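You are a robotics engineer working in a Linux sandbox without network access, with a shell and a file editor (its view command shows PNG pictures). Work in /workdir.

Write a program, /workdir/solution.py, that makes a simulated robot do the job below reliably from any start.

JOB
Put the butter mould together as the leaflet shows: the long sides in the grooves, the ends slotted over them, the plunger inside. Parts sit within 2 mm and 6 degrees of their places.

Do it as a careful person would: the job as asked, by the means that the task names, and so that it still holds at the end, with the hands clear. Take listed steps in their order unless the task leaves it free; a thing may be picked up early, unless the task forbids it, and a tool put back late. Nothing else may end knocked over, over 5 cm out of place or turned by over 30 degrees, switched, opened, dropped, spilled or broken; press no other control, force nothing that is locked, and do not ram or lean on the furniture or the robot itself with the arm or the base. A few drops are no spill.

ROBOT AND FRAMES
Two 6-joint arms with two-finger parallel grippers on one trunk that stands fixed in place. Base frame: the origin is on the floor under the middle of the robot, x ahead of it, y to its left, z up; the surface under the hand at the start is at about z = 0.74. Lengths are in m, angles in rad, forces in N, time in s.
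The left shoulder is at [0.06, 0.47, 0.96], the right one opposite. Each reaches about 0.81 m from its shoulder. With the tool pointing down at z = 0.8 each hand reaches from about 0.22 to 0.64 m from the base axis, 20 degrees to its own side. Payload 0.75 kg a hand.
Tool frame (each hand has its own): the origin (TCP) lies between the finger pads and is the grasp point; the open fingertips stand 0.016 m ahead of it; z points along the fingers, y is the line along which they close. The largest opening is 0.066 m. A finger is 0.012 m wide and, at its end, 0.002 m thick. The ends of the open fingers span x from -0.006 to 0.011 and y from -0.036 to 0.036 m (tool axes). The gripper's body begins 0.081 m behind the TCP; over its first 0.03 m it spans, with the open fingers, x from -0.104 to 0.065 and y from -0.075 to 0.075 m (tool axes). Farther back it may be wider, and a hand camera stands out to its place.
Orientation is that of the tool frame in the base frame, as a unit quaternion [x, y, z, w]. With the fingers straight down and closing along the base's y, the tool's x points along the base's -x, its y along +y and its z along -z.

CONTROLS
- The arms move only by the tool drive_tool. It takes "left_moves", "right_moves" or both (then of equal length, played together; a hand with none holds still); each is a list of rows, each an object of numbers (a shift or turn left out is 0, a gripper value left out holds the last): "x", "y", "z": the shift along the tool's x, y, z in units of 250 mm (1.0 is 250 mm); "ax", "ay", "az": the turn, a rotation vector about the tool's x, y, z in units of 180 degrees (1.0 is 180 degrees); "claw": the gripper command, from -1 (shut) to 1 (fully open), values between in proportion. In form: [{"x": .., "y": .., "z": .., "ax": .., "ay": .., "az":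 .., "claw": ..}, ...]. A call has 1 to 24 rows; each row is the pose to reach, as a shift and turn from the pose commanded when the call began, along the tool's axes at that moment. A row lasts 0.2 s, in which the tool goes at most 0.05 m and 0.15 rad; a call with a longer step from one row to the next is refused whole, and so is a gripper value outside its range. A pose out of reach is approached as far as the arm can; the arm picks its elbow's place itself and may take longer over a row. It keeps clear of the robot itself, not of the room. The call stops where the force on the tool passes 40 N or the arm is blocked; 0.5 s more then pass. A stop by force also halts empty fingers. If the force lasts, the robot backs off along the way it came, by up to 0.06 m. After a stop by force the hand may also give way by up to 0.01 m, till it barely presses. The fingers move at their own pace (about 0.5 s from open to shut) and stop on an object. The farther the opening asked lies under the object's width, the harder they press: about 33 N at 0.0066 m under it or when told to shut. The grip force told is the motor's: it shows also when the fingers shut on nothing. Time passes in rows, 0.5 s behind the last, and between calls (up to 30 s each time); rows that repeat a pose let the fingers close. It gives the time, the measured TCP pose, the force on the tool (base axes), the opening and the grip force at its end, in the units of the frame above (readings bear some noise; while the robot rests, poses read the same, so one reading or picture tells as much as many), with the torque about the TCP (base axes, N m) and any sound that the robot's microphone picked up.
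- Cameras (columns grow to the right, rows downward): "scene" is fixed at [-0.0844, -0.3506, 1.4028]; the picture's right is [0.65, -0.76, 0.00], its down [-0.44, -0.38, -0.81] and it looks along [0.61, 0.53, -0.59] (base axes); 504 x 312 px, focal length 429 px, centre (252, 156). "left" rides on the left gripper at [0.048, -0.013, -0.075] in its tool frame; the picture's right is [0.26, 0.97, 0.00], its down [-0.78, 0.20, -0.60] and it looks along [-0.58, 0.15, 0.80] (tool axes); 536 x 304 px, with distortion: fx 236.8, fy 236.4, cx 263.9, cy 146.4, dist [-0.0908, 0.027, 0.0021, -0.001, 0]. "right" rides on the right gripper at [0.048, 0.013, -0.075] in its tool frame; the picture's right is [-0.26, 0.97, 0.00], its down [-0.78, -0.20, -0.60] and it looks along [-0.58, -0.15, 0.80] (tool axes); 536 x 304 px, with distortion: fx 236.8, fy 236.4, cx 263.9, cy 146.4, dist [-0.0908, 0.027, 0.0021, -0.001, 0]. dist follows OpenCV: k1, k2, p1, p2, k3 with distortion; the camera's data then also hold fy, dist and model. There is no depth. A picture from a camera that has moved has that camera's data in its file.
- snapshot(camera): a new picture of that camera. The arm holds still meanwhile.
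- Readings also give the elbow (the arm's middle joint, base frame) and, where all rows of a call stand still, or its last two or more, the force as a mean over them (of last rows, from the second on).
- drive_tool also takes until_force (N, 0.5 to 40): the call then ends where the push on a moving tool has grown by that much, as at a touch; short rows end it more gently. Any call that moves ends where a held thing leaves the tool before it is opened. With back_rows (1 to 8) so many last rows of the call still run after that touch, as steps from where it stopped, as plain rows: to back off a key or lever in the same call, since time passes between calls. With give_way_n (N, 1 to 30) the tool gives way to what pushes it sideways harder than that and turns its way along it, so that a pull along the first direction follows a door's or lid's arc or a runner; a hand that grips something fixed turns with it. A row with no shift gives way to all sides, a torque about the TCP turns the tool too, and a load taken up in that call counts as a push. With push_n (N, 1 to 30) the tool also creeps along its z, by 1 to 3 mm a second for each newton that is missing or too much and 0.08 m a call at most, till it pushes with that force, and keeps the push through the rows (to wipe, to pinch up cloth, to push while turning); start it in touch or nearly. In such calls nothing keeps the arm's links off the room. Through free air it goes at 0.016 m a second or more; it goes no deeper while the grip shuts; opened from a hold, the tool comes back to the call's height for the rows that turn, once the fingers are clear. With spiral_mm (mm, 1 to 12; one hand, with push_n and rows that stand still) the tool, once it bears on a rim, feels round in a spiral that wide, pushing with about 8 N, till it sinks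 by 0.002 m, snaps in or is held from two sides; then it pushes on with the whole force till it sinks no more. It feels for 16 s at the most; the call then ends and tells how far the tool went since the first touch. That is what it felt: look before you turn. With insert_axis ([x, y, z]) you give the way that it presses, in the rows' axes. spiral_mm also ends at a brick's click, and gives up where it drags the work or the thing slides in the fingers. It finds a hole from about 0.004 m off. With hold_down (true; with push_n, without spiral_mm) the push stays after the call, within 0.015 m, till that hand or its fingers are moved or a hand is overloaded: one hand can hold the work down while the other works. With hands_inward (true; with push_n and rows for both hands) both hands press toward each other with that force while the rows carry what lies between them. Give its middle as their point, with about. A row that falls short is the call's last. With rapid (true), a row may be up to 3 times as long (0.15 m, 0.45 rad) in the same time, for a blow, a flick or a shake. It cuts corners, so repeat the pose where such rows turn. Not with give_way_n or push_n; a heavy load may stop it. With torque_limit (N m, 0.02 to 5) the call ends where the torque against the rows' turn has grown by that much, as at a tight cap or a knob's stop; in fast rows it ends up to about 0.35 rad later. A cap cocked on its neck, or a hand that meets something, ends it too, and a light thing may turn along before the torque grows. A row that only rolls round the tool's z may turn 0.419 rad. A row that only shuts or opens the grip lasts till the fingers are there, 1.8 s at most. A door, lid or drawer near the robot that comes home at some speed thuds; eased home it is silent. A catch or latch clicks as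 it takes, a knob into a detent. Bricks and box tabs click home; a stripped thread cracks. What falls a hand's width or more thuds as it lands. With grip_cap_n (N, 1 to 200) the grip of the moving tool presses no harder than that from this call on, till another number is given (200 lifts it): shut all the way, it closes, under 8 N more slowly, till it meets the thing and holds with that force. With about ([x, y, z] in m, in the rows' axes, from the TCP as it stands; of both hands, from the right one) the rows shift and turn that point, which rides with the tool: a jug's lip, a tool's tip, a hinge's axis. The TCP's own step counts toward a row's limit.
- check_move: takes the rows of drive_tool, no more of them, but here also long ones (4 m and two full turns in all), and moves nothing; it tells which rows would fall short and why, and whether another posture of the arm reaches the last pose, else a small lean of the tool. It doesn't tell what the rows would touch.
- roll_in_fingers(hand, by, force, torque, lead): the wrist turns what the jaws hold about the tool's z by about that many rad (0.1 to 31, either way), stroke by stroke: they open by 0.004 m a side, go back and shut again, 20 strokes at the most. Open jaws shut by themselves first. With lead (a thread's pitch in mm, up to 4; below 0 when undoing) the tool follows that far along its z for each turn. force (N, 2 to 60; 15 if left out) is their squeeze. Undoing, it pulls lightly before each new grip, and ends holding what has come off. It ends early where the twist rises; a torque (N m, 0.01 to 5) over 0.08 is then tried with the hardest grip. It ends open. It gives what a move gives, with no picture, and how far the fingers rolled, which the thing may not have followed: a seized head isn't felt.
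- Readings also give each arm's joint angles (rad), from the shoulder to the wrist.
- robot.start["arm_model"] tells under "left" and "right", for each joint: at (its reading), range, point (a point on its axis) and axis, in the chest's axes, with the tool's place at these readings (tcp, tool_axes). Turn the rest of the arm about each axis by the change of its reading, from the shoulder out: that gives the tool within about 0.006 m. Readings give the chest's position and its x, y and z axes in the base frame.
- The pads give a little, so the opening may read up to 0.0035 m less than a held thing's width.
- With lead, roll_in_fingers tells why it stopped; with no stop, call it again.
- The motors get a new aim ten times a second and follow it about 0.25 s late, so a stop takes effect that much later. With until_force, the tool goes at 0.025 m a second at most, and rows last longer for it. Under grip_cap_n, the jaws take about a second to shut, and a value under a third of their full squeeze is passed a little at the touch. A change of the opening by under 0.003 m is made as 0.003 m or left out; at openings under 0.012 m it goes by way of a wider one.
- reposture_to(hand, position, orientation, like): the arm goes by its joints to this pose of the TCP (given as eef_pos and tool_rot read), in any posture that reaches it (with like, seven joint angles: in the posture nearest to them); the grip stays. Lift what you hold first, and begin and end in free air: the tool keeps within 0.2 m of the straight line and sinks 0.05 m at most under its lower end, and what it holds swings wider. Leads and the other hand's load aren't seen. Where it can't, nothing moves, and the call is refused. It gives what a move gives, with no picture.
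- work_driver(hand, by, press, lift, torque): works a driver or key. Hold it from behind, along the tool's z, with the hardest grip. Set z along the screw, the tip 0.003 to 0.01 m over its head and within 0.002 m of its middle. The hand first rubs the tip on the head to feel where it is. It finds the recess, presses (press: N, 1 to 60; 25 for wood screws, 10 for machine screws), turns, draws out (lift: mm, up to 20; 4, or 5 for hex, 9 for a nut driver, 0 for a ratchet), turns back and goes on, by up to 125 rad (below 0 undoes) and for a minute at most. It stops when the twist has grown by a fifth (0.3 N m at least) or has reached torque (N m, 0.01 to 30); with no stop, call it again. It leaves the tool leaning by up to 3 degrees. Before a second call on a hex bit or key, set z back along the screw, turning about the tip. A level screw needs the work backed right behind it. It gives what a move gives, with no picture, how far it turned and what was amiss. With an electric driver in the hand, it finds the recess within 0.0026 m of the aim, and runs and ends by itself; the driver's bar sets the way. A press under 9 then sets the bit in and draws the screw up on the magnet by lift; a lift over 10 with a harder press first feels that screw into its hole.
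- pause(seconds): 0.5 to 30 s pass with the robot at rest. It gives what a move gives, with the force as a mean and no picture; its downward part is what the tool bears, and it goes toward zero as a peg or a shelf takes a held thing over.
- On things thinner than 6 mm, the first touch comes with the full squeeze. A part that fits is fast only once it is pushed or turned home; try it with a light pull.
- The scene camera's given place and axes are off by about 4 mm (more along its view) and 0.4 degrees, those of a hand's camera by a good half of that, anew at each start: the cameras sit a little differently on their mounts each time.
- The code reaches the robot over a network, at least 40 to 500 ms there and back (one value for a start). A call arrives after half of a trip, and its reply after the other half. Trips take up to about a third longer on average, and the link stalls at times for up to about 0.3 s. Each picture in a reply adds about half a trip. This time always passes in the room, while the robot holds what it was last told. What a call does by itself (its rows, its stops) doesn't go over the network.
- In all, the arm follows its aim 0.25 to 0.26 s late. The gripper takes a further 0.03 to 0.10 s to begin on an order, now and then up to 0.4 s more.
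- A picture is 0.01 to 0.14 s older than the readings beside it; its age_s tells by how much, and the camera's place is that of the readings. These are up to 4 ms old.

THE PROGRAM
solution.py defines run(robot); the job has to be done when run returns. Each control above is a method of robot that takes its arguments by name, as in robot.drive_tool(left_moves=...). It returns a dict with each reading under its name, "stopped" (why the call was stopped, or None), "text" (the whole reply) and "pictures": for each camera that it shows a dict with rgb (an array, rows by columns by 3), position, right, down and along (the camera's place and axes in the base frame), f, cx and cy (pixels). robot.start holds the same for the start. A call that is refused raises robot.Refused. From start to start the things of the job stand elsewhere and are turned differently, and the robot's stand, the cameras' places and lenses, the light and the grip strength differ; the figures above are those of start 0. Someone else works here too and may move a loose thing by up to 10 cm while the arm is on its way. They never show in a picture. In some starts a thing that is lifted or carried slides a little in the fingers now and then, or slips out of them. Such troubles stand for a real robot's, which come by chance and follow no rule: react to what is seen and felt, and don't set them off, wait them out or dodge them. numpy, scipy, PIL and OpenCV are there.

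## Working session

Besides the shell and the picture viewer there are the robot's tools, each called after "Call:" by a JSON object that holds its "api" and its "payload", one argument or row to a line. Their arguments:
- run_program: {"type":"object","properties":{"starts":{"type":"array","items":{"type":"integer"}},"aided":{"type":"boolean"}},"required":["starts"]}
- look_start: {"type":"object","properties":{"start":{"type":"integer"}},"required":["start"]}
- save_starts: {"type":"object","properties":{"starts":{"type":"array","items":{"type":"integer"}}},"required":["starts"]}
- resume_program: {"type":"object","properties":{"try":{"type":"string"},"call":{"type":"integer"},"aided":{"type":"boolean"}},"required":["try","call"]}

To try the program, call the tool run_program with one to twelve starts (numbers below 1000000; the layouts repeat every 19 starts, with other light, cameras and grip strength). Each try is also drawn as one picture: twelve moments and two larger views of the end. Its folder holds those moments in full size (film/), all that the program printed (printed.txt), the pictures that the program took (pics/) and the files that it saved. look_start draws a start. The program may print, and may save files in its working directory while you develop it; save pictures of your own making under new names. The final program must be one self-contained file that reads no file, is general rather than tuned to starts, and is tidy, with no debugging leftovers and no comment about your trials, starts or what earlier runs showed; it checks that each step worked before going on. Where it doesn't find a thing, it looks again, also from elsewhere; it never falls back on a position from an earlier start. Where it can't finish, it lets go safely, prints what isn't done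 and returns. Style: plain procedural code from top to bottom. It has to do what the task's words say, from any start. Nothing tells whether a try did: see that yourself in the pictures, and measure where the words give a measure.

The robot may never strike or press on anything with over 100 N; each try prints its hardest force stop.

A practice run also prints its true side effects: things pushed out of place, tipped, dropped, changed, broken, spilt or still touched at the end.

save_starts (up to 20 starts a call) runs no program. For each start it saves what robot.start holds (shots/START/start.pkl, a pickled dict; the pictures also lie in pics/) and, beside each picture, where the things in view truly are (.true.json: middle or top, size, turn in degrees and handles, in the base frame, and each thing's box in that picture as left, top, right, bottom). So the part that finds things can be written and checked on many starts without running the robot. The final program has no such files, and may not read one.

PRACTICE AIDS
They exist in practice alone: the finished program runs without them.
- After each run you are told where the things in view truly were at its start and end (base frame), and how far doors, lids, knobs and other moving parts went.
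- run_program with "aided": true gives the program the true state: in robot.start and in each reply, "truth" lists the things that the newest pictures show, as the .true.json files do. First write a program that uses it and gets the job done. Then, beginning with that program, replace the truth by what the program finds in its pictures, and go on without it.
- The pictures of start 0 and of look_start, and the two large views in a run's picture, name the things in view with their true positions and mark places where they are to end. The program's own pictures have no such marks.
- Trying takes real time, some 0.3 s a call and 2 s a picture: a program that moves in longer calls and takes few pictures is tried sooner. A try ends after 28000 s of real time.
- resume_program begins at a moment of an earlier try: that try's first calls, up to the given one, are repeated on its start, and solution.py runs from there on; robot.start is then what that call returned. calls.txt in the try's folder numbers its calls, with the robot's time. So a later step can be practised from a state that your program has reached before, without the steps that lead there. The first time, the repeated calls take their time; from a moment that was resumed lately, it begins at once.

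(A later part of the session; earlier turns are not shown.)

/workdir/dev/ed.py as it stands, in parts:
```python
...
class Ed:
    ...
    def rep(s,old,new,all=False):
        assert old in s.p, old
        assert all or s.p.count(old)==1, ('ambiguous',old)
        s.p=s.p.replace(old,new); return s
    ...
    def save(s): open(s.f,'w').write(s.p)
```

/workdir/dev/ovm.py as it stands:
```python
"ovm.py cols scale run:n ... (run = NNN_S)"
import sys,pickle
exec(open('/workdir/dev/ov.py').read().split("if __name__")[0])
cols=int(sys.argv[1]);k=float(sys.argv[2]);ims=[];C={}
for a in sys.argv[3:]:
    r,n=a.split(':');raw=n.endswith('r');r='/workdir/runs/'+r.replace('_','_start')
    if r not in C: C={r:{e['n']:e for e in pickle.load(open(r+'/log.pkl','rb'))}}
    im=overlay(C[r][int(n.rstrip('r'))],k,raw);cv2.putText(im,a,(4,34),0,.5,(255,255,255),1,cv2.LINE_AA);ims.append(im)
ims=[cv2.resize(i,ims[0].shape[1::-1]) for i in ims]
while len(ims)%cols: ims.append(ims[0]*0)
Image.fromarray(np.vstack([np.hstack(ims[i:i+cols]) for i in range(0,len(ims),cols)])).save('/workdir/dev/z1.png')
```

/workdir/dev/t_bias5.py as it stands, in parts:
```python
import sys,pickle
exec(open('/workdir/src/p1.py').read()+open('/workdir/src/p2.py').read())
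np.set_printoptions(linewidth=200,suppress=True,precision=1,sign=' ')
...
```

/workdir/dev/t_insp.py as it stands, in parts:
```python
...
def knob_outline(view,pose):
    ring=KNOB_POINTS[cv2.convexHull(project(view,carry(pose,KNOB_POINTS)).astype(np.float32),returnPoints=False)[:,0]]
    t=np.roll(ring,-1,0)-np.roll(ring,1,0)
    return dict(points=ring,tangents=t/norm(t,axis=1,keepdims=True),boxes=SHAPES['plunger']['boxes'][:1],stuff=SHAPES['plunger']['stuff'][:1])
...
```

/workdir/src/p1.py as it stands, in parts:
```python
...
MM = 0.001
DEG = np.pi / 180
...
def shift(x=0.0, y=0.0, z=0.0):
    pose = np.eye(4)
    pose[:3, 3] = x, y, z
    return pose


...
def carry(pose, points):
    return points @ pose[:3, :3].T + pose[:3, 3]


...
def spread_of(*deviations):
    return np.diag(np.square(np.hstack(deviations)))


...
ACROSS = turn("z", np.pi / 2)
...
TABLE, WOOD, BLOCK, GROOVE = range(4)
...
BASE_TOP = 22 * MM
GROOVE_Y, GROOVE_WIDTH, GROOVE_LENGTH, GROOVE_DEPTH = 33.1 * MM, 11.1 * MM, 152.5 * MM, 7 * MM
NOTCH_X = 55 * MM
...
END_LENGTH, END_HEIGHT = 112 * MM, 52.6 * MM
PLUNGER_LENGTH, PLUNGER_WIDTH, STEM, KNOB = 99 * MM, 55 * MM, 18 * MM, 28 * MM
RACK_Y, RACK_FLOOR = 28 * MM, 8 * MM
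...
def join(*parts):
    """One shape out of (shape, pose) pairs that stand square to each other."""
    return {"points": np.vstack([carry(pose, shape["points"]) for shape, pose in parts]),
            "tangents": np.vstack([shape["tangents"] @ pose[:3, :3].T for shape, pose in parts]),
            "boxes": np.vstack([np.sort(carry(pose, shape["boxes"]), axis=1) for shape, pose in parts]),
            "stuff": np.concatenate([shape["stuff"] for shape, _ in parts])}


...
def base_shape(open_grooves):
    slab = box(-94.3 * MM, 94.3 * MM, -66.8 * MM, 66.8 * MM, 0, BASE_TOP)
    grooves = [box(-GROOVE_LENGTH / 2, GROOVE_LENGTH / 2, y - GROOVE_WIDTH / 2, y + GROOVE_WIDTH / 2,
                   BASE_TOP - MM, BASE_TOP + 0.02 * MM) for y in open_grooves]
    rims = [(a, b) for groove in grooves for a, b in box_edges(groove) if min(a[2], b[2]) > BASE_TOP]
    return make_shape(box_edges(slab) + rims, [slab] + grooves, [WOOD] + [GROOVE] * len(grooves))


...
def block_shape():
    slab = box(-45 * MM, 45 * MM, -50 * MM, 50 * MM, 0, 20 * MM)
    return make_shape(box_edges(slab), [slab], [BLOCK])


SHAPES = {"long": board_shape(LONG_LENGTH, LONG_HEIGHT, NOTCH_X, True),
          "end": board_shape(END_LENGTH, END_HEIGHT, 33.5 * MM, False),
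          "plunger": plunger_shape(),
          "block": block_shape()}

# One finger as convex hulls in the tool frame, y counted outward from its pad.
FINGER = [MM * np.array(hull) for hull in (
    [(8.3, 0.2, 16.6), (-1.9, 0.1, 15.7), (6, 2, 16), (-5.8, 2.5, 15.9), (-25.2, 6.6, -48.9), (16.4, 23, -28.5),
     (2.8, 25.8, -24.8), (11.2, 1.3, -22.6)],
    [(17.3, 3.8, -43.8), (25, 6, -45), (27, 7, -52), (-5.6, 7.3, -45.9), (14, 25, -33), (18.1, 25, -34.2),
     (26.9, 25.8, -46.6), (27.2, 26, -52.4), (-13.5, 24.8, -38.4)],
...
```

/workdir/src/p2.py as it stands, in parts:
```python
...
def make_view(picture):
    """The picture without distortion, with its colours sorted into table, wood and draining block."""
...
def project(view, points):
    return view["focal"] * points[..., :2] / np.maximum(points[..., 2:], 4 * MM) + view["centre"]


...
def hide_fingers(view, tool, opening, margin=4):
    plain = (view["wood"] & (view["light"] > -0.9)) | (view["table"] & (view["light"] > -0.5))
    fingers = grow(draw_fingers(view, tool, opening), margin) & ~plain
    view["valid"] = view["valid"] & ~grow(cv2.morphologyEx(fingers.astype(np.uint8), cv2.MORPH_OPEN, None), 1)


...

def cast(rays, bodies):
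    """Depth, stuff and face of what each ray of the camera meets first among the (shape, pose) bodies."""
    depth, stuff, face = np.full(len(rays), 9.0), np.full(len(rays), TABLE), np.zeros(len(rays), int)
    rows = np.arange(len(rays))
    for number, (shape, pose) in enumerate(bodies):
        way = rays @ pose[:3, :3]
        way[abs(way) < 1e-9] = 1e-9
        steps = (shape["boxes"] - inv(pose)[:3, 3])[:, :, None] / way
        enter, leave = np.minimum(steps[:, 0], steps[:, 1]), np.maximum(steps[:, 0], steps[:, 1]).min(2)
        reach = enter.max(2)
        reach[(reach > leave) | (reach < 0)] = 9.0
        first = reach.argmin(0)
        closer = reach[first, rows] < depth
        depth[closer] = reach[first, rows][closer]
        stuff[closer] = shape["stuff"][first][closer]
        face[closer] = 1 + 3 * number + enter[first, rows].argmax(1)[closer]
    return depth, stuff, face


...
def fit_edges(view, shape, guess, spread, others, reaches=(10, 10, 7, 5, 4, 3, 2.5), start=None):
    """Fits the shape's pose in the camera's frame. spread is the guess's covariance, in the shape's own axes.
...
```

View /workdir/dev/z1.png

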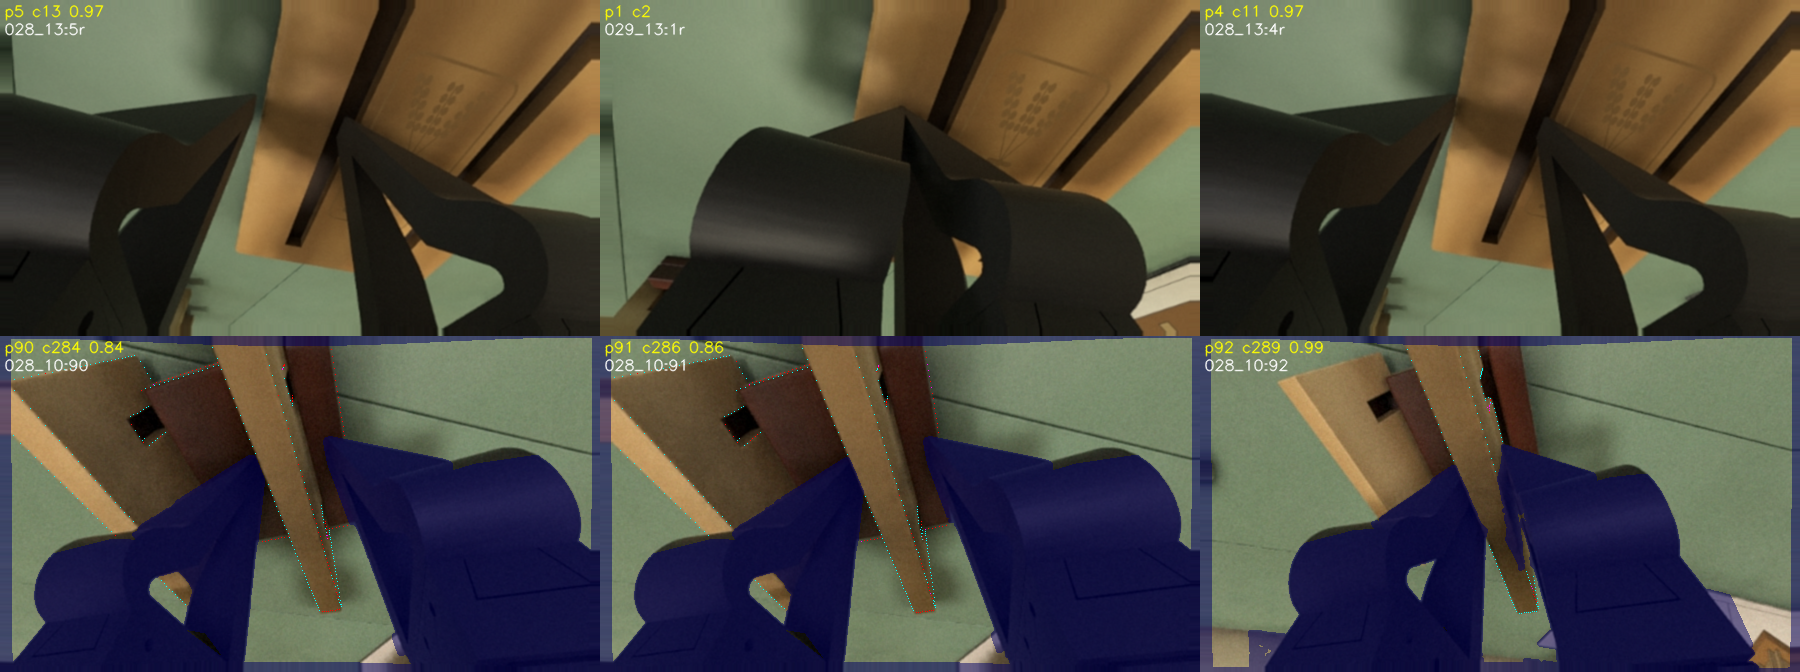

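```bash
cd /workdir && cp -r src dev/src_028 && cat dev/ed.py
cat > /tmp/e1.py <<'E'
exec(open('/workdir/dev/ed.py').read())
e=Ed('src/p1.py')
e.rep('PLUNGER_LENGTH, PLUNGER_WIDTH, STEM, KNOB = 99 * MM, 55 * MM, 18 * MM, 28 * MM','PLUNGER_LENGTH, PLUNGER_WIDTH, STEM, KNOB = 99 * MM, 55 * MM, 18 * MM, 29 * MM')
e.rep('''          "block": block_shape()}
''','''          "block": block_shape()}

# The plunger's knob, a short cylinder with a domed top, as points on its surface.
KNOB_PROFILE = [(15, 66)] + [(15 * np.cos(angle), 79 + 8.5 * np.sin(angle)) for angle in np.arange(0, 80, 10) * DEG]
KNOB_POINTS = MM * np.array([(radius * np.cos(angle), radius * np.sin(angle), z)
                             for radius, z in KNOB_PROFILE for angle in np.arange(0, 360, 7.5) * DEG])
''')
e.save()
e=Ed('src/p2.py')
e.rep('''def cast(rays, bodies):''','''def knob_outline(view, pose):
    """The plunger as a shape whose only edge is its knob's outline in this view."""
    pixels = project(view, carry(pose, KNOB_POINTS)).astype(np.float32)
    ring = KNOB_POINTS[cv2.convexHull(pixels, returnPoints=False)[:, 0]]
    tangents = np.roll(ring, -1, axis=0) - np.roll(ring, 1, axis=0)
    return {"points": ring, "tangents": tangents / norm(tangents, axis=1, keepdims=True),
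            "boxes": SHAPES["plunger"]["boxes"][:1], "stuff": np.array([WOOD])}


def cast(rays, bodies):''')
e.save()
E
python /tmp/e1.py && cat > dev/t_insp2.py <<'E'
"scores of present / absent parts with rise hypotheses"
import sys,pickle
from multiprocessing import Pool
exec(''.join(open('/workdir/src/p%d.py'%i).read() for i in (1,2,3)))
np.set_printoptions(linewidth=220,suppress=True,precision=2)
PLACES = {"long": [shift(0, side * GROOVE_Y, BASE_TOP - GROOVE_DEPTH) for side in (1, -1)],
          "end": [shift(side * NOTCH_X, 0, BASE_TOP) @ ACROSS for side in (1, -1)], "plunger": [shift(z=BASE_TOP)]}
def joint(sights,kind,pose):
    spread=spread_of(1.5*MM,1.5*MM,3*MM,np.array([1,2,1])*(.1 if kind=='plunger' else 1)*DEG);sc=[]
    for view,base,others in sights*2:
        shape=knob_outline(view,base@pose) if kind=='plunger' else SHAPES[kind]
        fit=fit_edges(view,shape,base@pose,spread,others,(5,4,3,2.5))
        pose,spread=inv(base)@fit['pose'],fit['spread']+spread_of([.5*MM]*3,[.05*DEG]*3);sc.append(fit['even'])
    return np.array(sc[2:]),pose
def one(D):
    V=[];nominal={n:min(PLACES[p['kind']],key=lambda q:norm(q[:2,3]-p['pose'][:2,3])) for n,p in D['parts'].items()}
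    for w in D['views']:
        v=make_view(w['picture']);hide_fingers(v,*w['fingers']);V.append((v,w['only']['pose']))
    out=[]
    for kind in PLACES:
      for pl in PLACES[kind]:
        here=any(q is pl for q in nominal.values())
        if not here and (len(nominal)<{'long':0,'end':2,'plunger':4}[kind] or D['id'].startswith('028/3 p1')): continue
        S=[(v,b,[(base_shape([]),b)]+[(SHAPES[q['kind']],b@nominal[m]) for m,q in D['parts'].items() if nominal[m] is not pl]) for v,b in V]
        R=[joint(S,kind,pl@shift(z=r*MM)) for r in range(0,{'long':7,'end':28,'plunger':55}[kind],6)]
        out.append((D['id'],kind,here,np.array([r[0].mean() for r in R]),np.array([(inv(pl)@r[1])[2,3]/MM for r in R])))
    return out
data=pickle.load(open('/tmp/insp.pkl','rb'))
data=[D for D in data if not(D['id'].startswith('028/8 ') and int(D['id'].split('p')[1])>145) and not(D['id'].startswith('028/3 ') and int(D['id'].split('p')[1])>145)]
R=sum(Pool(2).map(one,data),[])
for k in PLACES:
    print(k,'present: score at rise 0, lowest',np.sort([x[3][0] for x in R if x[1]==k and x[2]])[:8])
    print('   best score among fits ending >3 mm from the first',np.sort([max([0]+[s for s,z in zip(x[3],x[4]) if abs(z-x[4][0])>3]) for x in R if x[1]==k and x[2]])[-8:])
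    print('   absent: rise 0',np.sort([x[3][0] for x in R if x[1]==k and not x[2]])[-6:],'any',np.sort([x[3].max() for x in R if x[1]==k and not x[2]])[-6:])
E
time python dev/t_insp2.py
```

```text
"""tiny edit helpers: F=Ed('src/p5.py'); F.rep(a,b); F.between(a,b,new); F.save()"""
class Ed:
    def __init__(s,f): s.f='/workdir/'+f; s.p=open(s.f).read()
    def rep(s,old,new,all=False):
        assert old in s.p, old
        assert all or s.p.count(old)==1, ('ambiguous',old)
        s.p=s.p.replace(old,new); return s
    def between(s,a,b,new):
        i=s.p.index(a); j=s.p.index(b,i) if b else len(s.p)
        s.p=s.p[:i]+new+s.p[j:]; return s
    def save(s): open(s.f,'w').write(s.p)
long present: score at rise 0, lowest [0.85 0.87 0.88 0.89 0.89 0.89 0.89 0.89]
   best score among fits ending >3 mm from the first [0.   0.   0.   0.   0.   0.   0.37 0.4 ]
   absent: rise 0 [0.14 0.14 0.14 0.16 0.16 0.19] any [0.14 0.14 0.15 0.16 0.16 0.19]
end present: score at rise 0, lowest [0.8  0.9  0.9  0.92 0.92 0.92 0.93 0.93]
   best score among fits ending >3 mm from the first [0.54 0.55 0.55 0.55 0.57 0.57 0.58 0.59]
   absent: rise 0 [0.16 0.17 0.17 0.18 0.22 0.28] any [0.27 0.29 0.29 0.3  0.31 0.32]
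plunger present: score at rise 0, lowest [0.91 0.93 0.94 0.94 0.95 0.95 0.95 0.95]
   best score among fits ending >3 mm from the first [0.5  0.51 0.52 0.54 0.56 0.57 0.58 0.58]
   absent: rise 0 [0.27 0.31 0.31 0.33 0.36 0.37] any [0.33 0.33 0.33 0.36 0.37 0.38]
real	0m56.193s
user	1m21.591s
sys	0m0.422s
```

```bash
cd /workdir; wc -l src/*.py; cat src/p1.py src/p2.py
```

```text
  214 src/p1.py
  301 src/p2.py
  501 src/p3.py
  372 src/p4.py
  332 src/p5.py
 1720 total
"""Puts the butter mould together: long sides, ends, plunger.

The parts are found by colour and then measured by fitting their edges in the hand cameras' pictures. The same
measurements calibrate the arms. The left hand does all the fitting; what it can't reach is brought to it first.
Poses are 4x4 matrices in the robot's base frame. A part's frame has its origin in the middle of its underside,
x along its length and z up.
"""
from itertools import combinations, product

import cv2
import numpy as np
from numpy.linalg import inv, norm
from scipy.spatial import cKDTree
from scipy.spatial.transform import Rotation

MM = 0.001
DEG = np.pi / 180
TABLE_Z = 0.74


# ---------------------------------------------------------------- poses

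def shift(x=0.0, y=0.0, z=0.0):
    pose = np.eye(4)
    pose[:3, 3] = x, y, z
    return pose


def turn(axis, angle):
    i, j = {"x": (1, 2), "y": (2, 0), "z": (0, 1)}[axis]
    pose = np.eye(4)
    pose[i, i] = pose[j, j] = np.cos(angle)
    pose[j, i] = np.sin(angle)
    pose[i, j] = -pose[j, i]
    return pose


def from_vector(vector):
    """The pose of a shift and a rotation vector."""
    pose = shift(*vector[:3])
    pose[:3, :3] = Rotation.from_rotvec(vector[3:]).as_matrix()
    return pose


def to_vector(pose):
    return np.r_[pose[:3, 3], Rotation.from_matrix(pose[:3, :3]).as_rotvec()]


def carry(pose, points):
    return points @ pose[:3, :3].T + pose[:3, 3]


def on_table(x, y, yaw):
    return shift(x, y, TABLE_Z) @ turn("z", yaw)


def yaw_of(pose):
    return np.arctan2(pose[1, 0], pose[0, 0])


def wrap(angle, period=2 * np.pi):
    return (angle + period / 2) % period - period / 2


def apart(a, b):
    """Distance and angle between two poses."""
    vector = to_vector(inv(a) @ b)
    return norm(vector[:3]), norm(vector[3:])


def spread_of(*deviations):
    return np.diag(np.square(np.hstack(deviations)))


HALF_TURN = turn("z", np.pi)
ACROSS = turn("z", np.pi / 2)
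POINT_DOWN = turn("x", np.pi)


# ---------------------------------------------------------------- shapes of the things

TABLE, WOOD, BLOCK, GROOVE = range(4)
THICK = 10 * MM
BASE_TOP = 22 * MM
GROOVE_Y, GROOVE_WIDTH, GROOVE_LENGTH, GROOVE_DEPTH = 33.1 * MM, 11.1 * MM, 152.5 * MM, 7 * MM
NOTCH_X = 55 * MM
LONG_LENGTH, LONG_HEIGHT = 149.6 * MM, 60 * MM
END_LENGTH, END_HEIGHT = 112 * MM, 52.6 * MM
PLUNGER_LENGTH, PLUNGER_WIDTH, STEM, KNOB = 99 * MM, 55 * MM, 18 * MM, 29 * MM
RACK_Y, RACK_FLOOR = 28 * MM, 8 * MM


def box(x0, x1, y0, y1, z0, z1):
    return np.array([[x0, y0, z0], [x1, y1, z1]])


def corners(block):
    return np.array([[x, y, z] for x in block[:, 0] for y in block[:, 1] for z in block[:, 2]])


def box_edges(block):
    points = corners(block)
    return [(points[i], points[i + step]) for step in (1, 2, 4) for i in range(8) if not i & step]


def make_shape(edges, boxes, stuff):
    """A shape is points along its edges, for fitting, and boxes of some stuff, for what hides what."""
    points, tangents = [], []
    for a, b in edges:
        count = int(norm(b - a) / (MM if abs(norm(b - a) - THICK) < MM else 2 * MM))
        points += [a + (b - a) * i / count for i in range(1, count)]
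        tangents += [(b - a) / norm(b - a)] * max(count - 1, 0)
    return {"points": np.array(points), "tangents": np.array(tangents), "boxes": np.array(boxes),
            "stuff": np.array(stuff)}


def join(*parts):
    """One shape out of (shape, pose) pairs that stand square to each other."""
    return {"points": np.vstack([carry(pose, shape["points"]) for shape, pose in parts]),
            "tangents": np.vstack([shape["tangents"] @ pose[:3, :3].T for shape, pose in parts]),
            "boxes": np.vstack([np.sort(carry(pose, shape["boxes"]), axis=1) for shape, pose in parts]),
            "stuff": np.concatenate([shape["stuff"] for shape, _ in parts])}


def middle_of(shape):
    return (shape["boxes"][:, 0].min(0) + shape["boxes"][:, 1].max(0)) / 2


def lowest(shape, pose):
    return carry(pose, np.vstack([corners(block) for block in shape["boxes"]]))[:, 2].min()


def resting(shape, turned, height=0.0):
    """The shape's pose when it is turned like this, with its middle over the origin and its foot at the height."""
    return shift(*-carry(turned, middle_of(shape))[:2], height - lowest(shape, turned)) @ turned


def board_shape(length, height, notch_x, notches_up):
    """A board on its edge, with two chamfered notches."""
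    half, gap, lead, floor, neck = length / 2, 5.55 * MM, 7.2 * MM, height - 26.8 * MM, height - 3 * MM
    outline = [(-half, 0), (half, 0), (half, height)]
    for x in (notch_x, -notch_x):
        outline += [(x + lead, height), (x + gap, neck), (x + gap, floor), (x - gap, floor), (x - gap, neck),
                    (x - lead, height)]
    outline = np.array(outline + [(-half, height)])
    faces = [np.insert(outline, 1, y, axis=1) for y in (-THICK / 2, THICK / 2)]
    edges = [pair for face in faces for pair in zip(face, np.roll(face, 1, axis=0))] + list(zip(*faces))
    spans = [(-half, half, floor)]
    for side, top in ((gap, neck), (lead, height)):
        spans += [(-half, -notch_x - side, top), (side - notch_x, notch_x - side, top), (notch_x + side, half, top)]
    boxes = [box(x0, x1, -THICK / 2, THICK / 2, 0, top) for x0, x1, top in spans]
    shape = make_shape(edges, boxes, [WOOD] * len(boxes))
    return shape if notches_up else join((shape, shift(z=height) @ turn("x", np.pi)))


def base_shape(open_grooves):
    slab = box(-94.3 * MM, 94.3 * MM, -66.8 * MM, 66.8 * MM, 0, BASE_TOP)
    grooves = [box(-GROOVE_LENGTH / 2, GROOVE_LENGTH / 2, y - GROOVE_WIDTH / 2, y + GROOVE_WIDTH / 2,
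                   BASE_TOP - MM, BASE_TOP + 0.02 * MM) for y in open_grooves]
    rims = [(a, b) for groove in grooves for a, b in box_edges(groove) if min(a[2], b[2]) > BASE_TOP]
    return make_shape(box_edges(slab) + rims, [slab] + grooves, [WOOD] + [GROOVE] * len(grooves))


def plunger_shape():
    plate = box(-PLUNGER_LENGTH / 2, PLUNGER_LENGTH / 2, -PLUNGER_WIDTH / 2, PLUNGER_WIDTH / 2, 0, THICK)
    boxes = [plate]
    for radius, z0, z1 in ((STEM / 2, THICK, 67 * MM), (KNOB / 2, 67 * MM, 85 * MM)):
        for a, b in ((0.97, 0.35), (0.73, 0.73), (0.35, 0.97)):
            boxes.append(box(-a * radius, a * radius, -b * radius, b * radius, z0, z1))
    return make_shape(box_edges(plate), boxes, [WOOD] * len(boxes))


def block_shape():
    slab = box(-45 * MM, 45 * MM, -50 * MM, 50 * MM, 0, 20 * MM)
    return make_shape(box_edges(slab), [slab], [BLOCK])


SHAPES = {"long": board_shape(LONG_LENGTH, LONG_HEIGHT, NOTCH_X, True),
          "end": board_shape(END_LENGTH, END_HEIGHT, 33.5 * MM, False),
          "plunger": plunger_shape(),
          "block": block_shape()}

# The plunger's knob, a short cylinder with a domed top, as points on its surface.
KNOB_PROFILE = [(15, 66)] + [(15 * np.cos(angle), 79 + 8.5 * np.sin(angle)) for angle in np.arange(0, 80, 10) * DEG]
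KNOB_POINTS = MM * np.array([(radius * np.cos(angle), radius * np.sin(angle), z)
                             for radius, z in KNOB_PROFILE for angle in np.arange(0, 360, 7.5) * DEG])

# One finger as convex hulls in the tool frame, y counted outward from its pad.
FINGER = [MM * np.array(hull) for hull in (
    [(8.3, 0.2, 16.6), (-1.9, 0.1, 15.7), (6, 2, 16), (-5.8, 2.5, 15.9), (-25.2, 6.6, -48.9), (16.4, 23, -28.5),
     (2.8, 25.8, -24.8), (11.2, 1.3, -22.6)],
    [(17.3, 3.8, -43.8), (25, 6, -45), (27, 7, -52), (-5.6, 7.3, -45.9), (14, 25, -33), (18.1, 25, -34.2),
     (26.9, 25.8, -46.6), (27.2, 26, -52.4), (-13.5, 24.8, -38.4)],
    [(27, 7, -52), (27.7, 25.6, -53.3), (10.4, 3.2, -73.8), (12.5, 29.2, -65.3), (-24.6, 6.3, -50.5),
     (-7.3, 1.5, -71.4)])]
FINGERTIP = 16 * MM
FINGER_POINTS = np.vstack([np.linspace(a, b, 12) for hull in FINGER for a, b in combinations(hull, 2)])
BODY_POINTS = np.vstack([np.linspace(a, b, 25) for a, b in
                         combinations(corners(MM * box(-104, 65, -75, 75, -111, -81)), 2)])


def hand_points(tool, opening):
    fingers = [(FINGER_POINTS + [0, opening / 2, 0]) * [1, side, 1] for side in (1, -1)]
    return carry(tool, np.vstack(fingers + [BODY_POINTS]))


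def collides(points, bodies):
    """Whether any of the points lies in the table or in one of the (shape, pose) bodies."""
    for shape, pose in bodies:
        local = carry(inv(pose), points)[:, None]
        if ((local > shape["boxes"][:, 0] - MM) & (local < shape["boxes"][:, 1] + MM)).all(2).any():
            return True
    return points[:, 2].min() < TABLE_Z - 2 * MM


# ---------------------------------------------------------------- pictures

def camera_pose(picture):
    pose = shift(*picture["position"])
    pose[:3, :3] = Rotation.from_matrix(np.array([picture[k] for k in ("right", "down", "along")]).T).as_matrix()
    return pose


def make_view(picture):
    """The picture without distortion, with its colours sorted into table, wood and draining block."""
    rgb = np.asarray(picture["rgb"], np.float32)
    focal, centre = picture["f"], np.array([picture["cx"], picture["cy"]]) - 0.5
    valid = np.ones(rgb.shape[:2], np.float32)
    if "dist" in picture:
        pad = np.array([32, 16])
        old = np.array([[focal, 0, centre[0]], [0, picture["fy"], centre[1]], [0, 0, 1]])
        centre = centre + pad
        new = np.array([[focal, 0, centre[0]], [0, focal, centre[1]], [0, 0, 1]])
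        size = (rgb.shape[1] + 2 * int(pad[0]), rgb.shape[0] + 2 * int(pad[1]))
        maps = cv2.initUndistortRectifyMap(old, np.array(picture["dist"], float), None, new, size, cv2.CV_32FC1)
        rgb = np.clip(cv2.remap(rgb, *maps, cv2.INTER_CUBIC, borderMode=cv2.BORDER_REPLICATE), 0, 255)
        valid = cv2.remap(valid, *maps, cv2.INTER_NEAREST)
    smooth = cv2.GaussianBlur(rgb, (0, 0), 0.8) + 4
    red, green, blue = smooth.transpose(2, 0, 1)
    greenish = (green > 1.02 * red) & (green > 1.1 * blue) & (green > 50)
    table = np.median(smooth[greenish], axis=0) if greenish.sum() > 300 else np.array([112.0, 126.0, 98.0])
    level = np.log(smooth / table).astype(np.float32)
    light, warm, yellow = level.mean(2), level[..., 0] - level[..., 1], level[..., 1] - level[..., 2]
    block = (warm > 0.38) & (warm - 0.6 * yellow > 0.42) & (light < -0.25)
    soft = np.log((cv2.GaussianBlur(rgb, (0, 0), 0.6) + 20) / (table + 16))
    return {"focal": focal, "centre": centre, "valid": valid > 0, "light": light,
            "table": (abs(warm) < 0.11) & (yellow > -0.13) & (light > -1.0),
            "wood": (warm > 0.2) & (yellow > 0.03) & (light > -1.3) & ~block,
            "block": block,
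            "linear": ((cv2.GaussianBlur(rgb, (0, 0), 0.5) / table) ** 2.2).astype(np.float32),
            "tones": np.dstack([soft.mean(2), 2.5 * (soft[..., 0] - soft[..., 1]),
                                soft[..., 1] - soft[..., 2]]).astype(np.float32)}


def project(view, points):
    return view["focal"] * points[..., :2] / np.maximum(points[..., 2:], 4 * MM) + view["centre"]


def rays_of(view, pixels):
    return np.c_[(pixels - view["centre"]) / view["focal"], np.ones(len(pixels))]


def grow(mask, pixels):
    kernel = cv2.getStructuringElement(cv2.MORPH_ELLIPSE, (2 * pixels + 1,) * 2)
    return cv2.dilate(mask.astype(np.uint8), kernel) > 0


def fill_hull(canvas, pixels, value):
    hull = cv2.convexHull(np.round(np.clip(pixels, -4000, 4000) * 8).astype(np.int32))
    cv2.fillConvexPoly(canvas, hull, int(value), shift=3)


def draw_fingers(view, tool, opening, hulls=FINGER):
    """Where the fingers are in the picture; tool is in the camera's frame."""
    canvas = np.zeros(view["valid"].shape, np.uint8)
    for hull in hulls:
        for side in (1, -1):
            fill_hull(canvas, project(view, carry(tool, (hull + [0, opening / 2, 0]) * [1, side, 1])), 1)
    return canvas > 0


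def hide_fingers(view, tool, opening, margin=4):
    plain = (view["wood"] & (view["light"] > -0.9)) | (view["table"] & (view["light"] > -0.5))
    fingers = grow(draw_fingers(view, tool, opening), margin) & ~plain
    view["valid"] = view["valid"] & ~grow(cv2.morphologyEx(fingers.astype(np.uint8), cv2.MORPH_OPEN, None), 1)


def find_camera_offset(view, mount, opening):
    """How far the camera sits off its given place, across its view, from where the fingertips show."""
    dark = cv2.GaussianBlur(np.clip((-0.75 - view["light"]) * 4, -1, 1), (0, 0), 0.7)
    tips = np.arange(dark.shape[0])[:, None] < 0.62 * dark.shape[0]
    near = grow(draw_fingers(view, inv(mount), opening, FINGER[:1]), 25) & tips & view["valid"]

    def misfit(offset):
        mask = draw_fingers(view, inv(mount @ shift(*offset)), opening, FINGER[:2])
        rim = near & grow(~mask, 7)
        return 3 * (norm(offset) / MM) ** 2 + dark[rim & grow(mask, 7) & ~mask].sum() - dark[rim & mask].sum()

    best = np.zeros(2)
    for step, count in ((MM, 6), (0.25 * MM, 3)):
        best = min((best + step * (np.array(cell) - count) for cell in np.ndindex((2 * count + 1,) * 2)), key=misfit)
    return best


def draw_shape(view, shape, pose):
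    """The shape's stuff in each pixel; pose is in the camera's frame."""
    canvas = np.zeros(view["valid"].shape, np.uint8)
    for i in np.argsort(shape["stuff"] != BLOCK, kind="stable"):
        points = carry(pose, corners(shape["boxes"][i]))
        if points[:, 2].min() > 10 * MM:
            fill_hull(canvas, project(view, points), shape["stuff"][i])
    return canvas


def knob_outline(view, pose):
    """The plunger as a shape whose only edge is its knob's outline in this view."""
    pixels = project(view, carry(pose, KNOB_POINTS)).astype(np.float32)
    ring = KNOB_POINTS[cv2.convexHull(pixels, returnPoints=False)[:, 0]]
    tangents = np.roll(ring, -1, axis=0) - np.roll(ring, 1, axis=0)
    return {"points": ring, "tangents": tangents / norm(tangents, axis=1, keepdims=True),
            "boxes": SHAPES["plunger"]["boxes"][:1], "stuff": np.array([WOOD])}


def cast(rays, bodies):
    """Depth, stuff and face of what each ray of the camera meets first among the (shape, pose) bodies."""
    depth, stuff, face = np.full(len(rays), 9.0), np.full(len(rays), TABLE), np.zeros(len(rays), int)
    rows = np.arange(len(rays))
    for number, (shape, pose) in enumerate(bodies):
        way = rays @ pose[:3, :3]
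        way[abs(way) < 1e-9] = 1e-9
        steps = (shape["boxes"] - inv(pose)[:3, 3])[:, :, None] / way
        enter, leave = np.minimum(steps[:, 0], steps[:, 1]), np.maximum(steps[:, 0], steps[:, 1]).min(2)
        reach = enter.max(2)
        reach[(reach > leave) | (reach < 0)] = 9.0
        first = reach.argmin(0)
        closer = reach[first, rows] < depth
        depth[closer] = reach[first, rows][closer]
        stuff[closer] = shape["stuff"][first][closer]
        face[closer] = 1 + 3 * number + enter[first, rows].argmax(1)[closer]
    return depth, stuff, face


# ---------------------------------------------------------------- fitting a shape's edges

# How light, warmth and yellowness change across an edge from one stuff to another.
TONES = {TABLE: np.array([0, 0, 0]), WOOD: np.array([0, 1, 0.2]), BLOCK: np.array([-0.8, 1.1, 0]),
         GROOVE: np.array([-1.2, 0.7, -0.2])}


def edge_normals(view, points, tangents):
    along = project(view, points + 0.1 * MM * tangents) - project(view, points)
    length = norm(along, axis=1)
    return along[:, ::-1] * [1, -1] / (length[:, None] + 1e-12), length * 20


def visible_edges(view, shape, pose, others):
    """The edge points that show, the change of tone expected across each (0 if unknown) and their weights."""
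    points = carry(pose, shape["points"])
    pixels = project(view, points)
    height, width = view["valid"].shape
    chosen = np.flatnonzero((points[:, 2] > 0.02) & (pixels > 1).all(1) & (pixels < [width - 2, height - 2]).all(1))
    column, row = np.round(pixels[chosen]).astype(int).T
    chosen = chosen[~grow(~view["valid"], 2)[row, column]]
    bodies = [(shape, pose)] + others
    chosen = chosen[cast(rays_of(view, pixels[chosen]), bodies)[0] > points[chosen, 2] - 0.7 * MM]
    normals, spacing = edge_normals(view, points[chosen], shape["tangents"][chosen] @ pose[:3, :3].T)
    beside = [cast(rays_of(view, pixels[chosen] + step * normals), bodies) for step in (-3, -0.4, 0.4, 3)]
    stuff, face = np.array([hit[1] for hit in beside]), np.array([hit[2] for hit in beside])
    tones = np.array([TONES[k] for k in range(4)])
    change = tones[stuff[2]] - tones[stuff[1]]
    change /= norm(change, axis=1, keepdims=True) + 1e-9
    outline = stuff[1] != stuff[2]
    crowded = (stuff[0] != stuff[1]) | (stuff[2] != stuff[3])
    creased = (face[0] != face[1]) | (face[2] != face[3])
    weights = np.minimum(spacing / 3, 1) * np.where(outline, 1, 0.5)
    weights *= np.select([crowded | (creased & ~outline), creased], [0.15, 0.35], 1)
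    weights *= np.where((stuff[1] == WOOD) | (stuff[2] == WOOD), 1, 0.4)
    return chosen, change, weights


def match_edges(view, pixels, normals, change, reach):
    """How far along its normal each edge point finds an edge in the picture, and how clear that edge is."""
    steps = np.arange(-reach - 3.5, reach + 3.6, 0.5)
    line = pixels[:, None] + steps[:, None] * normals[:, None]
    sideways = normals[:, None, ::-1] * [1, -1]

    def profile(image):
        spots = [(line + k * sideways).astype(np.float32) for k in (-1, 0, 1)]
        return sum(cv2.remap(image, s[..., 0], s[..., 1], cv2.INTER_LINEAR, borderMode=cv2.BORDER_REPLICATE)
                   for s in spots) / 3

    tones = profile(view["tones"])
    slope = np.roll(tones, -2, 1) - np.roll(tones, 2, 1)
    signed = (slope * change[:, None]).sum(2)
    strength = np.where(change.any(1)[:, None], signed, norm(slope, axis=2))
    strength[profile((~view["valid"]).astype(np.float32)) > 0] = 0
    peaks = (strength >= np.roll(strength, 1, 1)) & (strength > np.roll(strength, -1, 1)) & (abs(steps) <= reach)
    merit = peaks * np.clip(strength, 0, 0.35) * np.exp(-0.5 * (steps / (0.7 * reach)) ** 2)
    rows, best = np.arange(len(pixels)), np.clip(merit.argmax(1), 7, len(steps) - 8)
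    # The place itself comes from linear light, in which blur doesn't shift an edge.
    window = best[:, None] + np.arange(-4, 5)
    colours = profile(view["linear"])[rows[:, None], window]
    rise = np.maximum((np.diff(colours, axis=1) * (colours[:, -1:] - colours[:, :1])).sum(2), 0) + 1e-12
    offset = (rise * (steps[window[:, 1:]] - 0.25)).sum(1) / rise.sum(1)
    return offset, np.clip((strength[rows, best] - 0.04) / 0.1, 0, 1) * (merit.max(1) > 0)


def fit_edges(view, shape, guess, spread, others, reaches=(10, 10, 7, 5, 4, 3, 2.5), start=None):
    """Fits the shape's pose in the camera's frame. spread is the guess's covariance, in the shape's own axes.
    In the result, "match" is the share of edges that agree; in "even" short edges count as much as long ones."""
    pose, prior = guess if start is None else start, inv(spread)
    for step, reach in enumerate(reaches):
        if step % 2 == 0:
            chosen, change, weights = visible_edges(view, shape, pose, others)
            if weights.sum() < 3:
                return {"pose": guess, "support": 0.0, "match": 0.0, "even": 0.0, "spread": spread}
        local = shape["points"][chosen]
        pixels = project(view, carry(pose, local))
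        normals, _ = edge_normals(view, carry(pose, local), shape["tangents"][chosen] @ pose[:3, :3].T)
        offset, clear = match_edges(view, pixels, normals, change, reach)
        found = pixels + offset[:, None] * normals
        for _ in range(3):
            points = carry(pose, local)
            error = ((project(view, points) - found) * normals).sum(1)
            pull = np.c_[normals, -(normals * points[:, :2]).sum(1) / points[:, 2]] * view["focal"] / points[:, 2:]
            pull = pull @ pose[:3, :3]
            jacobian = np.c_[pull, np.cross(local, pull)]
            trust = weights * clear / (1 + (error / (0.22 * reach)) ** 2)
            information = jacobian.T @ (jacobian * trust[:, None]) + prior
            gradient = jacobian.T @ (trust * error) + prior @ to_vector(inv(guess) @ pose)
            pose = pose @ from_vector(-np.linalg.solve(information, gradient))
    agrees = weights * (clear > 0.3) * (abs(error) < np.maximum(1, 0.45 * MM * view["focal"] / points[:, 2]))
    outline = weights * np.where(change.any(1), 1, 0.3)
    direction = abs(shape["tangents"][chosen]).argmax(1)
    even = outline / (np.bincount(direction, outline)[direction] + 5)
    return {"pose": pose, "support": agrees.sum(), "spread": inv(information),
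            "match": np.average(agrees > 0, weights=outline), "even": np.average(agrees > 0, weights=even)}


# ---------------------------------------------------------------- finding a shape by its colours

def colour_evidence(view, others):
    """Per stuff, how much each pixel speaks for it. Known wood tells nothing; a known block counts as table."""
    drawn = np.array([draw_shape(view, shape, pose) for shape, pose in others] + [np.zeros_like(view["valid"])])
    usable, backdrop = view["valid"] & np.isin(drawn, (TABLE, BLOCK)).all(0), (drawn == BLOCK).any(0)
    table, wood, block = (mask * usable.astype(np.float32) for mask in (
        view["table"] | (backdrop & ~view["wood"]), view["wood"], view["block"] & ~backdrop))
    pale = usable * (view["light"] > 0.1) * (1 - wood) * (1 - table)
    dark = usable * (view["light"] < -0.6) * (1 - table)
    return {TABLE: 0.6 * table - wood - block, WOOD: wood - table - pale - 0.4 * block,
            BLOCK: block + 0.3 * (dark - block) - table - pale - 0.4 * wood, GROOVE: dark - table - pale}


def slide_shape(view, evidence, shape, pose, reach):
    """Slides the shape's outline over the picture; gives the best score (1 at most) and its shift in pixels."""
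    drawn = draw_shape(view, shape, pose)
    if not drawn.any():
        return -1.0, np.zeros(2)
    border = int(np.clip(7 * MM * view["focal"] / pose[2, 3], 2, 9))
    x, y, width, height = cv2.boundingRect(drawn)
    x, y = x - border, y - border
    width, height = width + 2 * border, height + 2 * border
    drawn = np.pad(drawn, border)[y + border:y + border + height, x + border:x + border + width]
    total, pad = 0, reach + border
    for stuff, image in evidence.items():
        stencil = (grow(drawn, border) & (drawn == TABLE) if stuff == TABLE else drawn == stuff).astype(np.float32)
        if stencil.any():
            area = np.pad(image.astype(np.float32), pad)[y + border:, x + border:]
            total = total + cv2.matchTemplate(area[:height + 2 * reach, :width + 2 * reach], stencil, cv2.TM_CCORR)
    _, best, _, place = cv2.minMaxLoc(total)
    return best / (0.6 * grow(drawn, border).sum() + 0.4 * np.count_nonzero(drawn)), np.array(place) - reach


def drop_to_height(view, camera, pixels, height):
    rays = rays_of(view, np.atleast_2d(pixels)) @ camera[:3, :3].T
    return camera[:3, 3] + rays * ((height - camera[2, 3]) / np.minimum(rays[:, 2], -0.05))[:, None]


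def search_near(view, camera, evidence, shape, seed, yaws, reach):
    """The best (score, pose) of the shape, resting like seed and turned by one of the yaws, near the seed."""
    middle, best = carry(seed, middle_of(shape)), (-1.0, seed)
    for yaw in yaws:
        pose = shift(*middle) @ turn("z", yaw) @ shift(*-middle) @ seed
        score, moved = slide_shape(view, evidence, shape, inv(camera) @ pose, reach)
        if score > best[0]:
            pixel = project(view, carry(inv(camera), middle)) + moved
            best = (score, shift(*drop_to_height(view, camera, pixel, middle[2])[0] - middle) @ pose)
    return best


def search_table(view, camera, shape, others, rest=np.eye(4)):
    """Likely poses of the shape anywhere on the table, the best first. rest is how it lies there."""
    evidence = colour_evidence(view, others)
    things = (evidence[WOOD] > 0.5) | (evidence[BLOCK] > 0.5)
    things = cv2.morphologyEx(things.astype(np.uint8), cv2.MORPH_OPEN, np.ones((2, 2)))
    rows, columns = np.nonzero(things & grow(view["table"], 6))
    spots = drop_to_height(view, camera, np.c_[columns, rows], TABLE_Z + 0.02)[:, :2]
    spots = spots[(spots > [0.18, -0.6]).all(1) & (spots < [0.85, 0.9]).all(1)]
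    seeds = []
    while len(spots) > 15 and len(seeds) < 24:
        sample = spots[::len(spots) // 200 + 1]
        near = norm(sample[:, None] - spots, axis=2) < 0.06
        seeds.append(spots[near[near.sum(1).argmax()]].mean(0))
        spots = spots[norm(spots - seeds[-1], axis=1) > 0.07]
    found = []
    for x, y in seeds:
        seed = on_table(x, y, 0) @ rest
        scale = view["focal"] / norm(seed[:3, 3] - camera[:3, 3])
        found.append(search_near(view, camera, evidence, shape, seed, np.arange(0, 360, 15) * DEG,
                                 int(0.06 * scale) + 2) + (scale,))
    found = sorted(found, key=lambda item: -item[0])[:4]
    found = [search_near(view, camera, evidence, shape, pose, np.arange(-12, 13, 4) * DEG, int(0.015 * scale) + 2)
             for _, pose, scale in found]
    return sorted(found, key=lambda item: -item[0])
```

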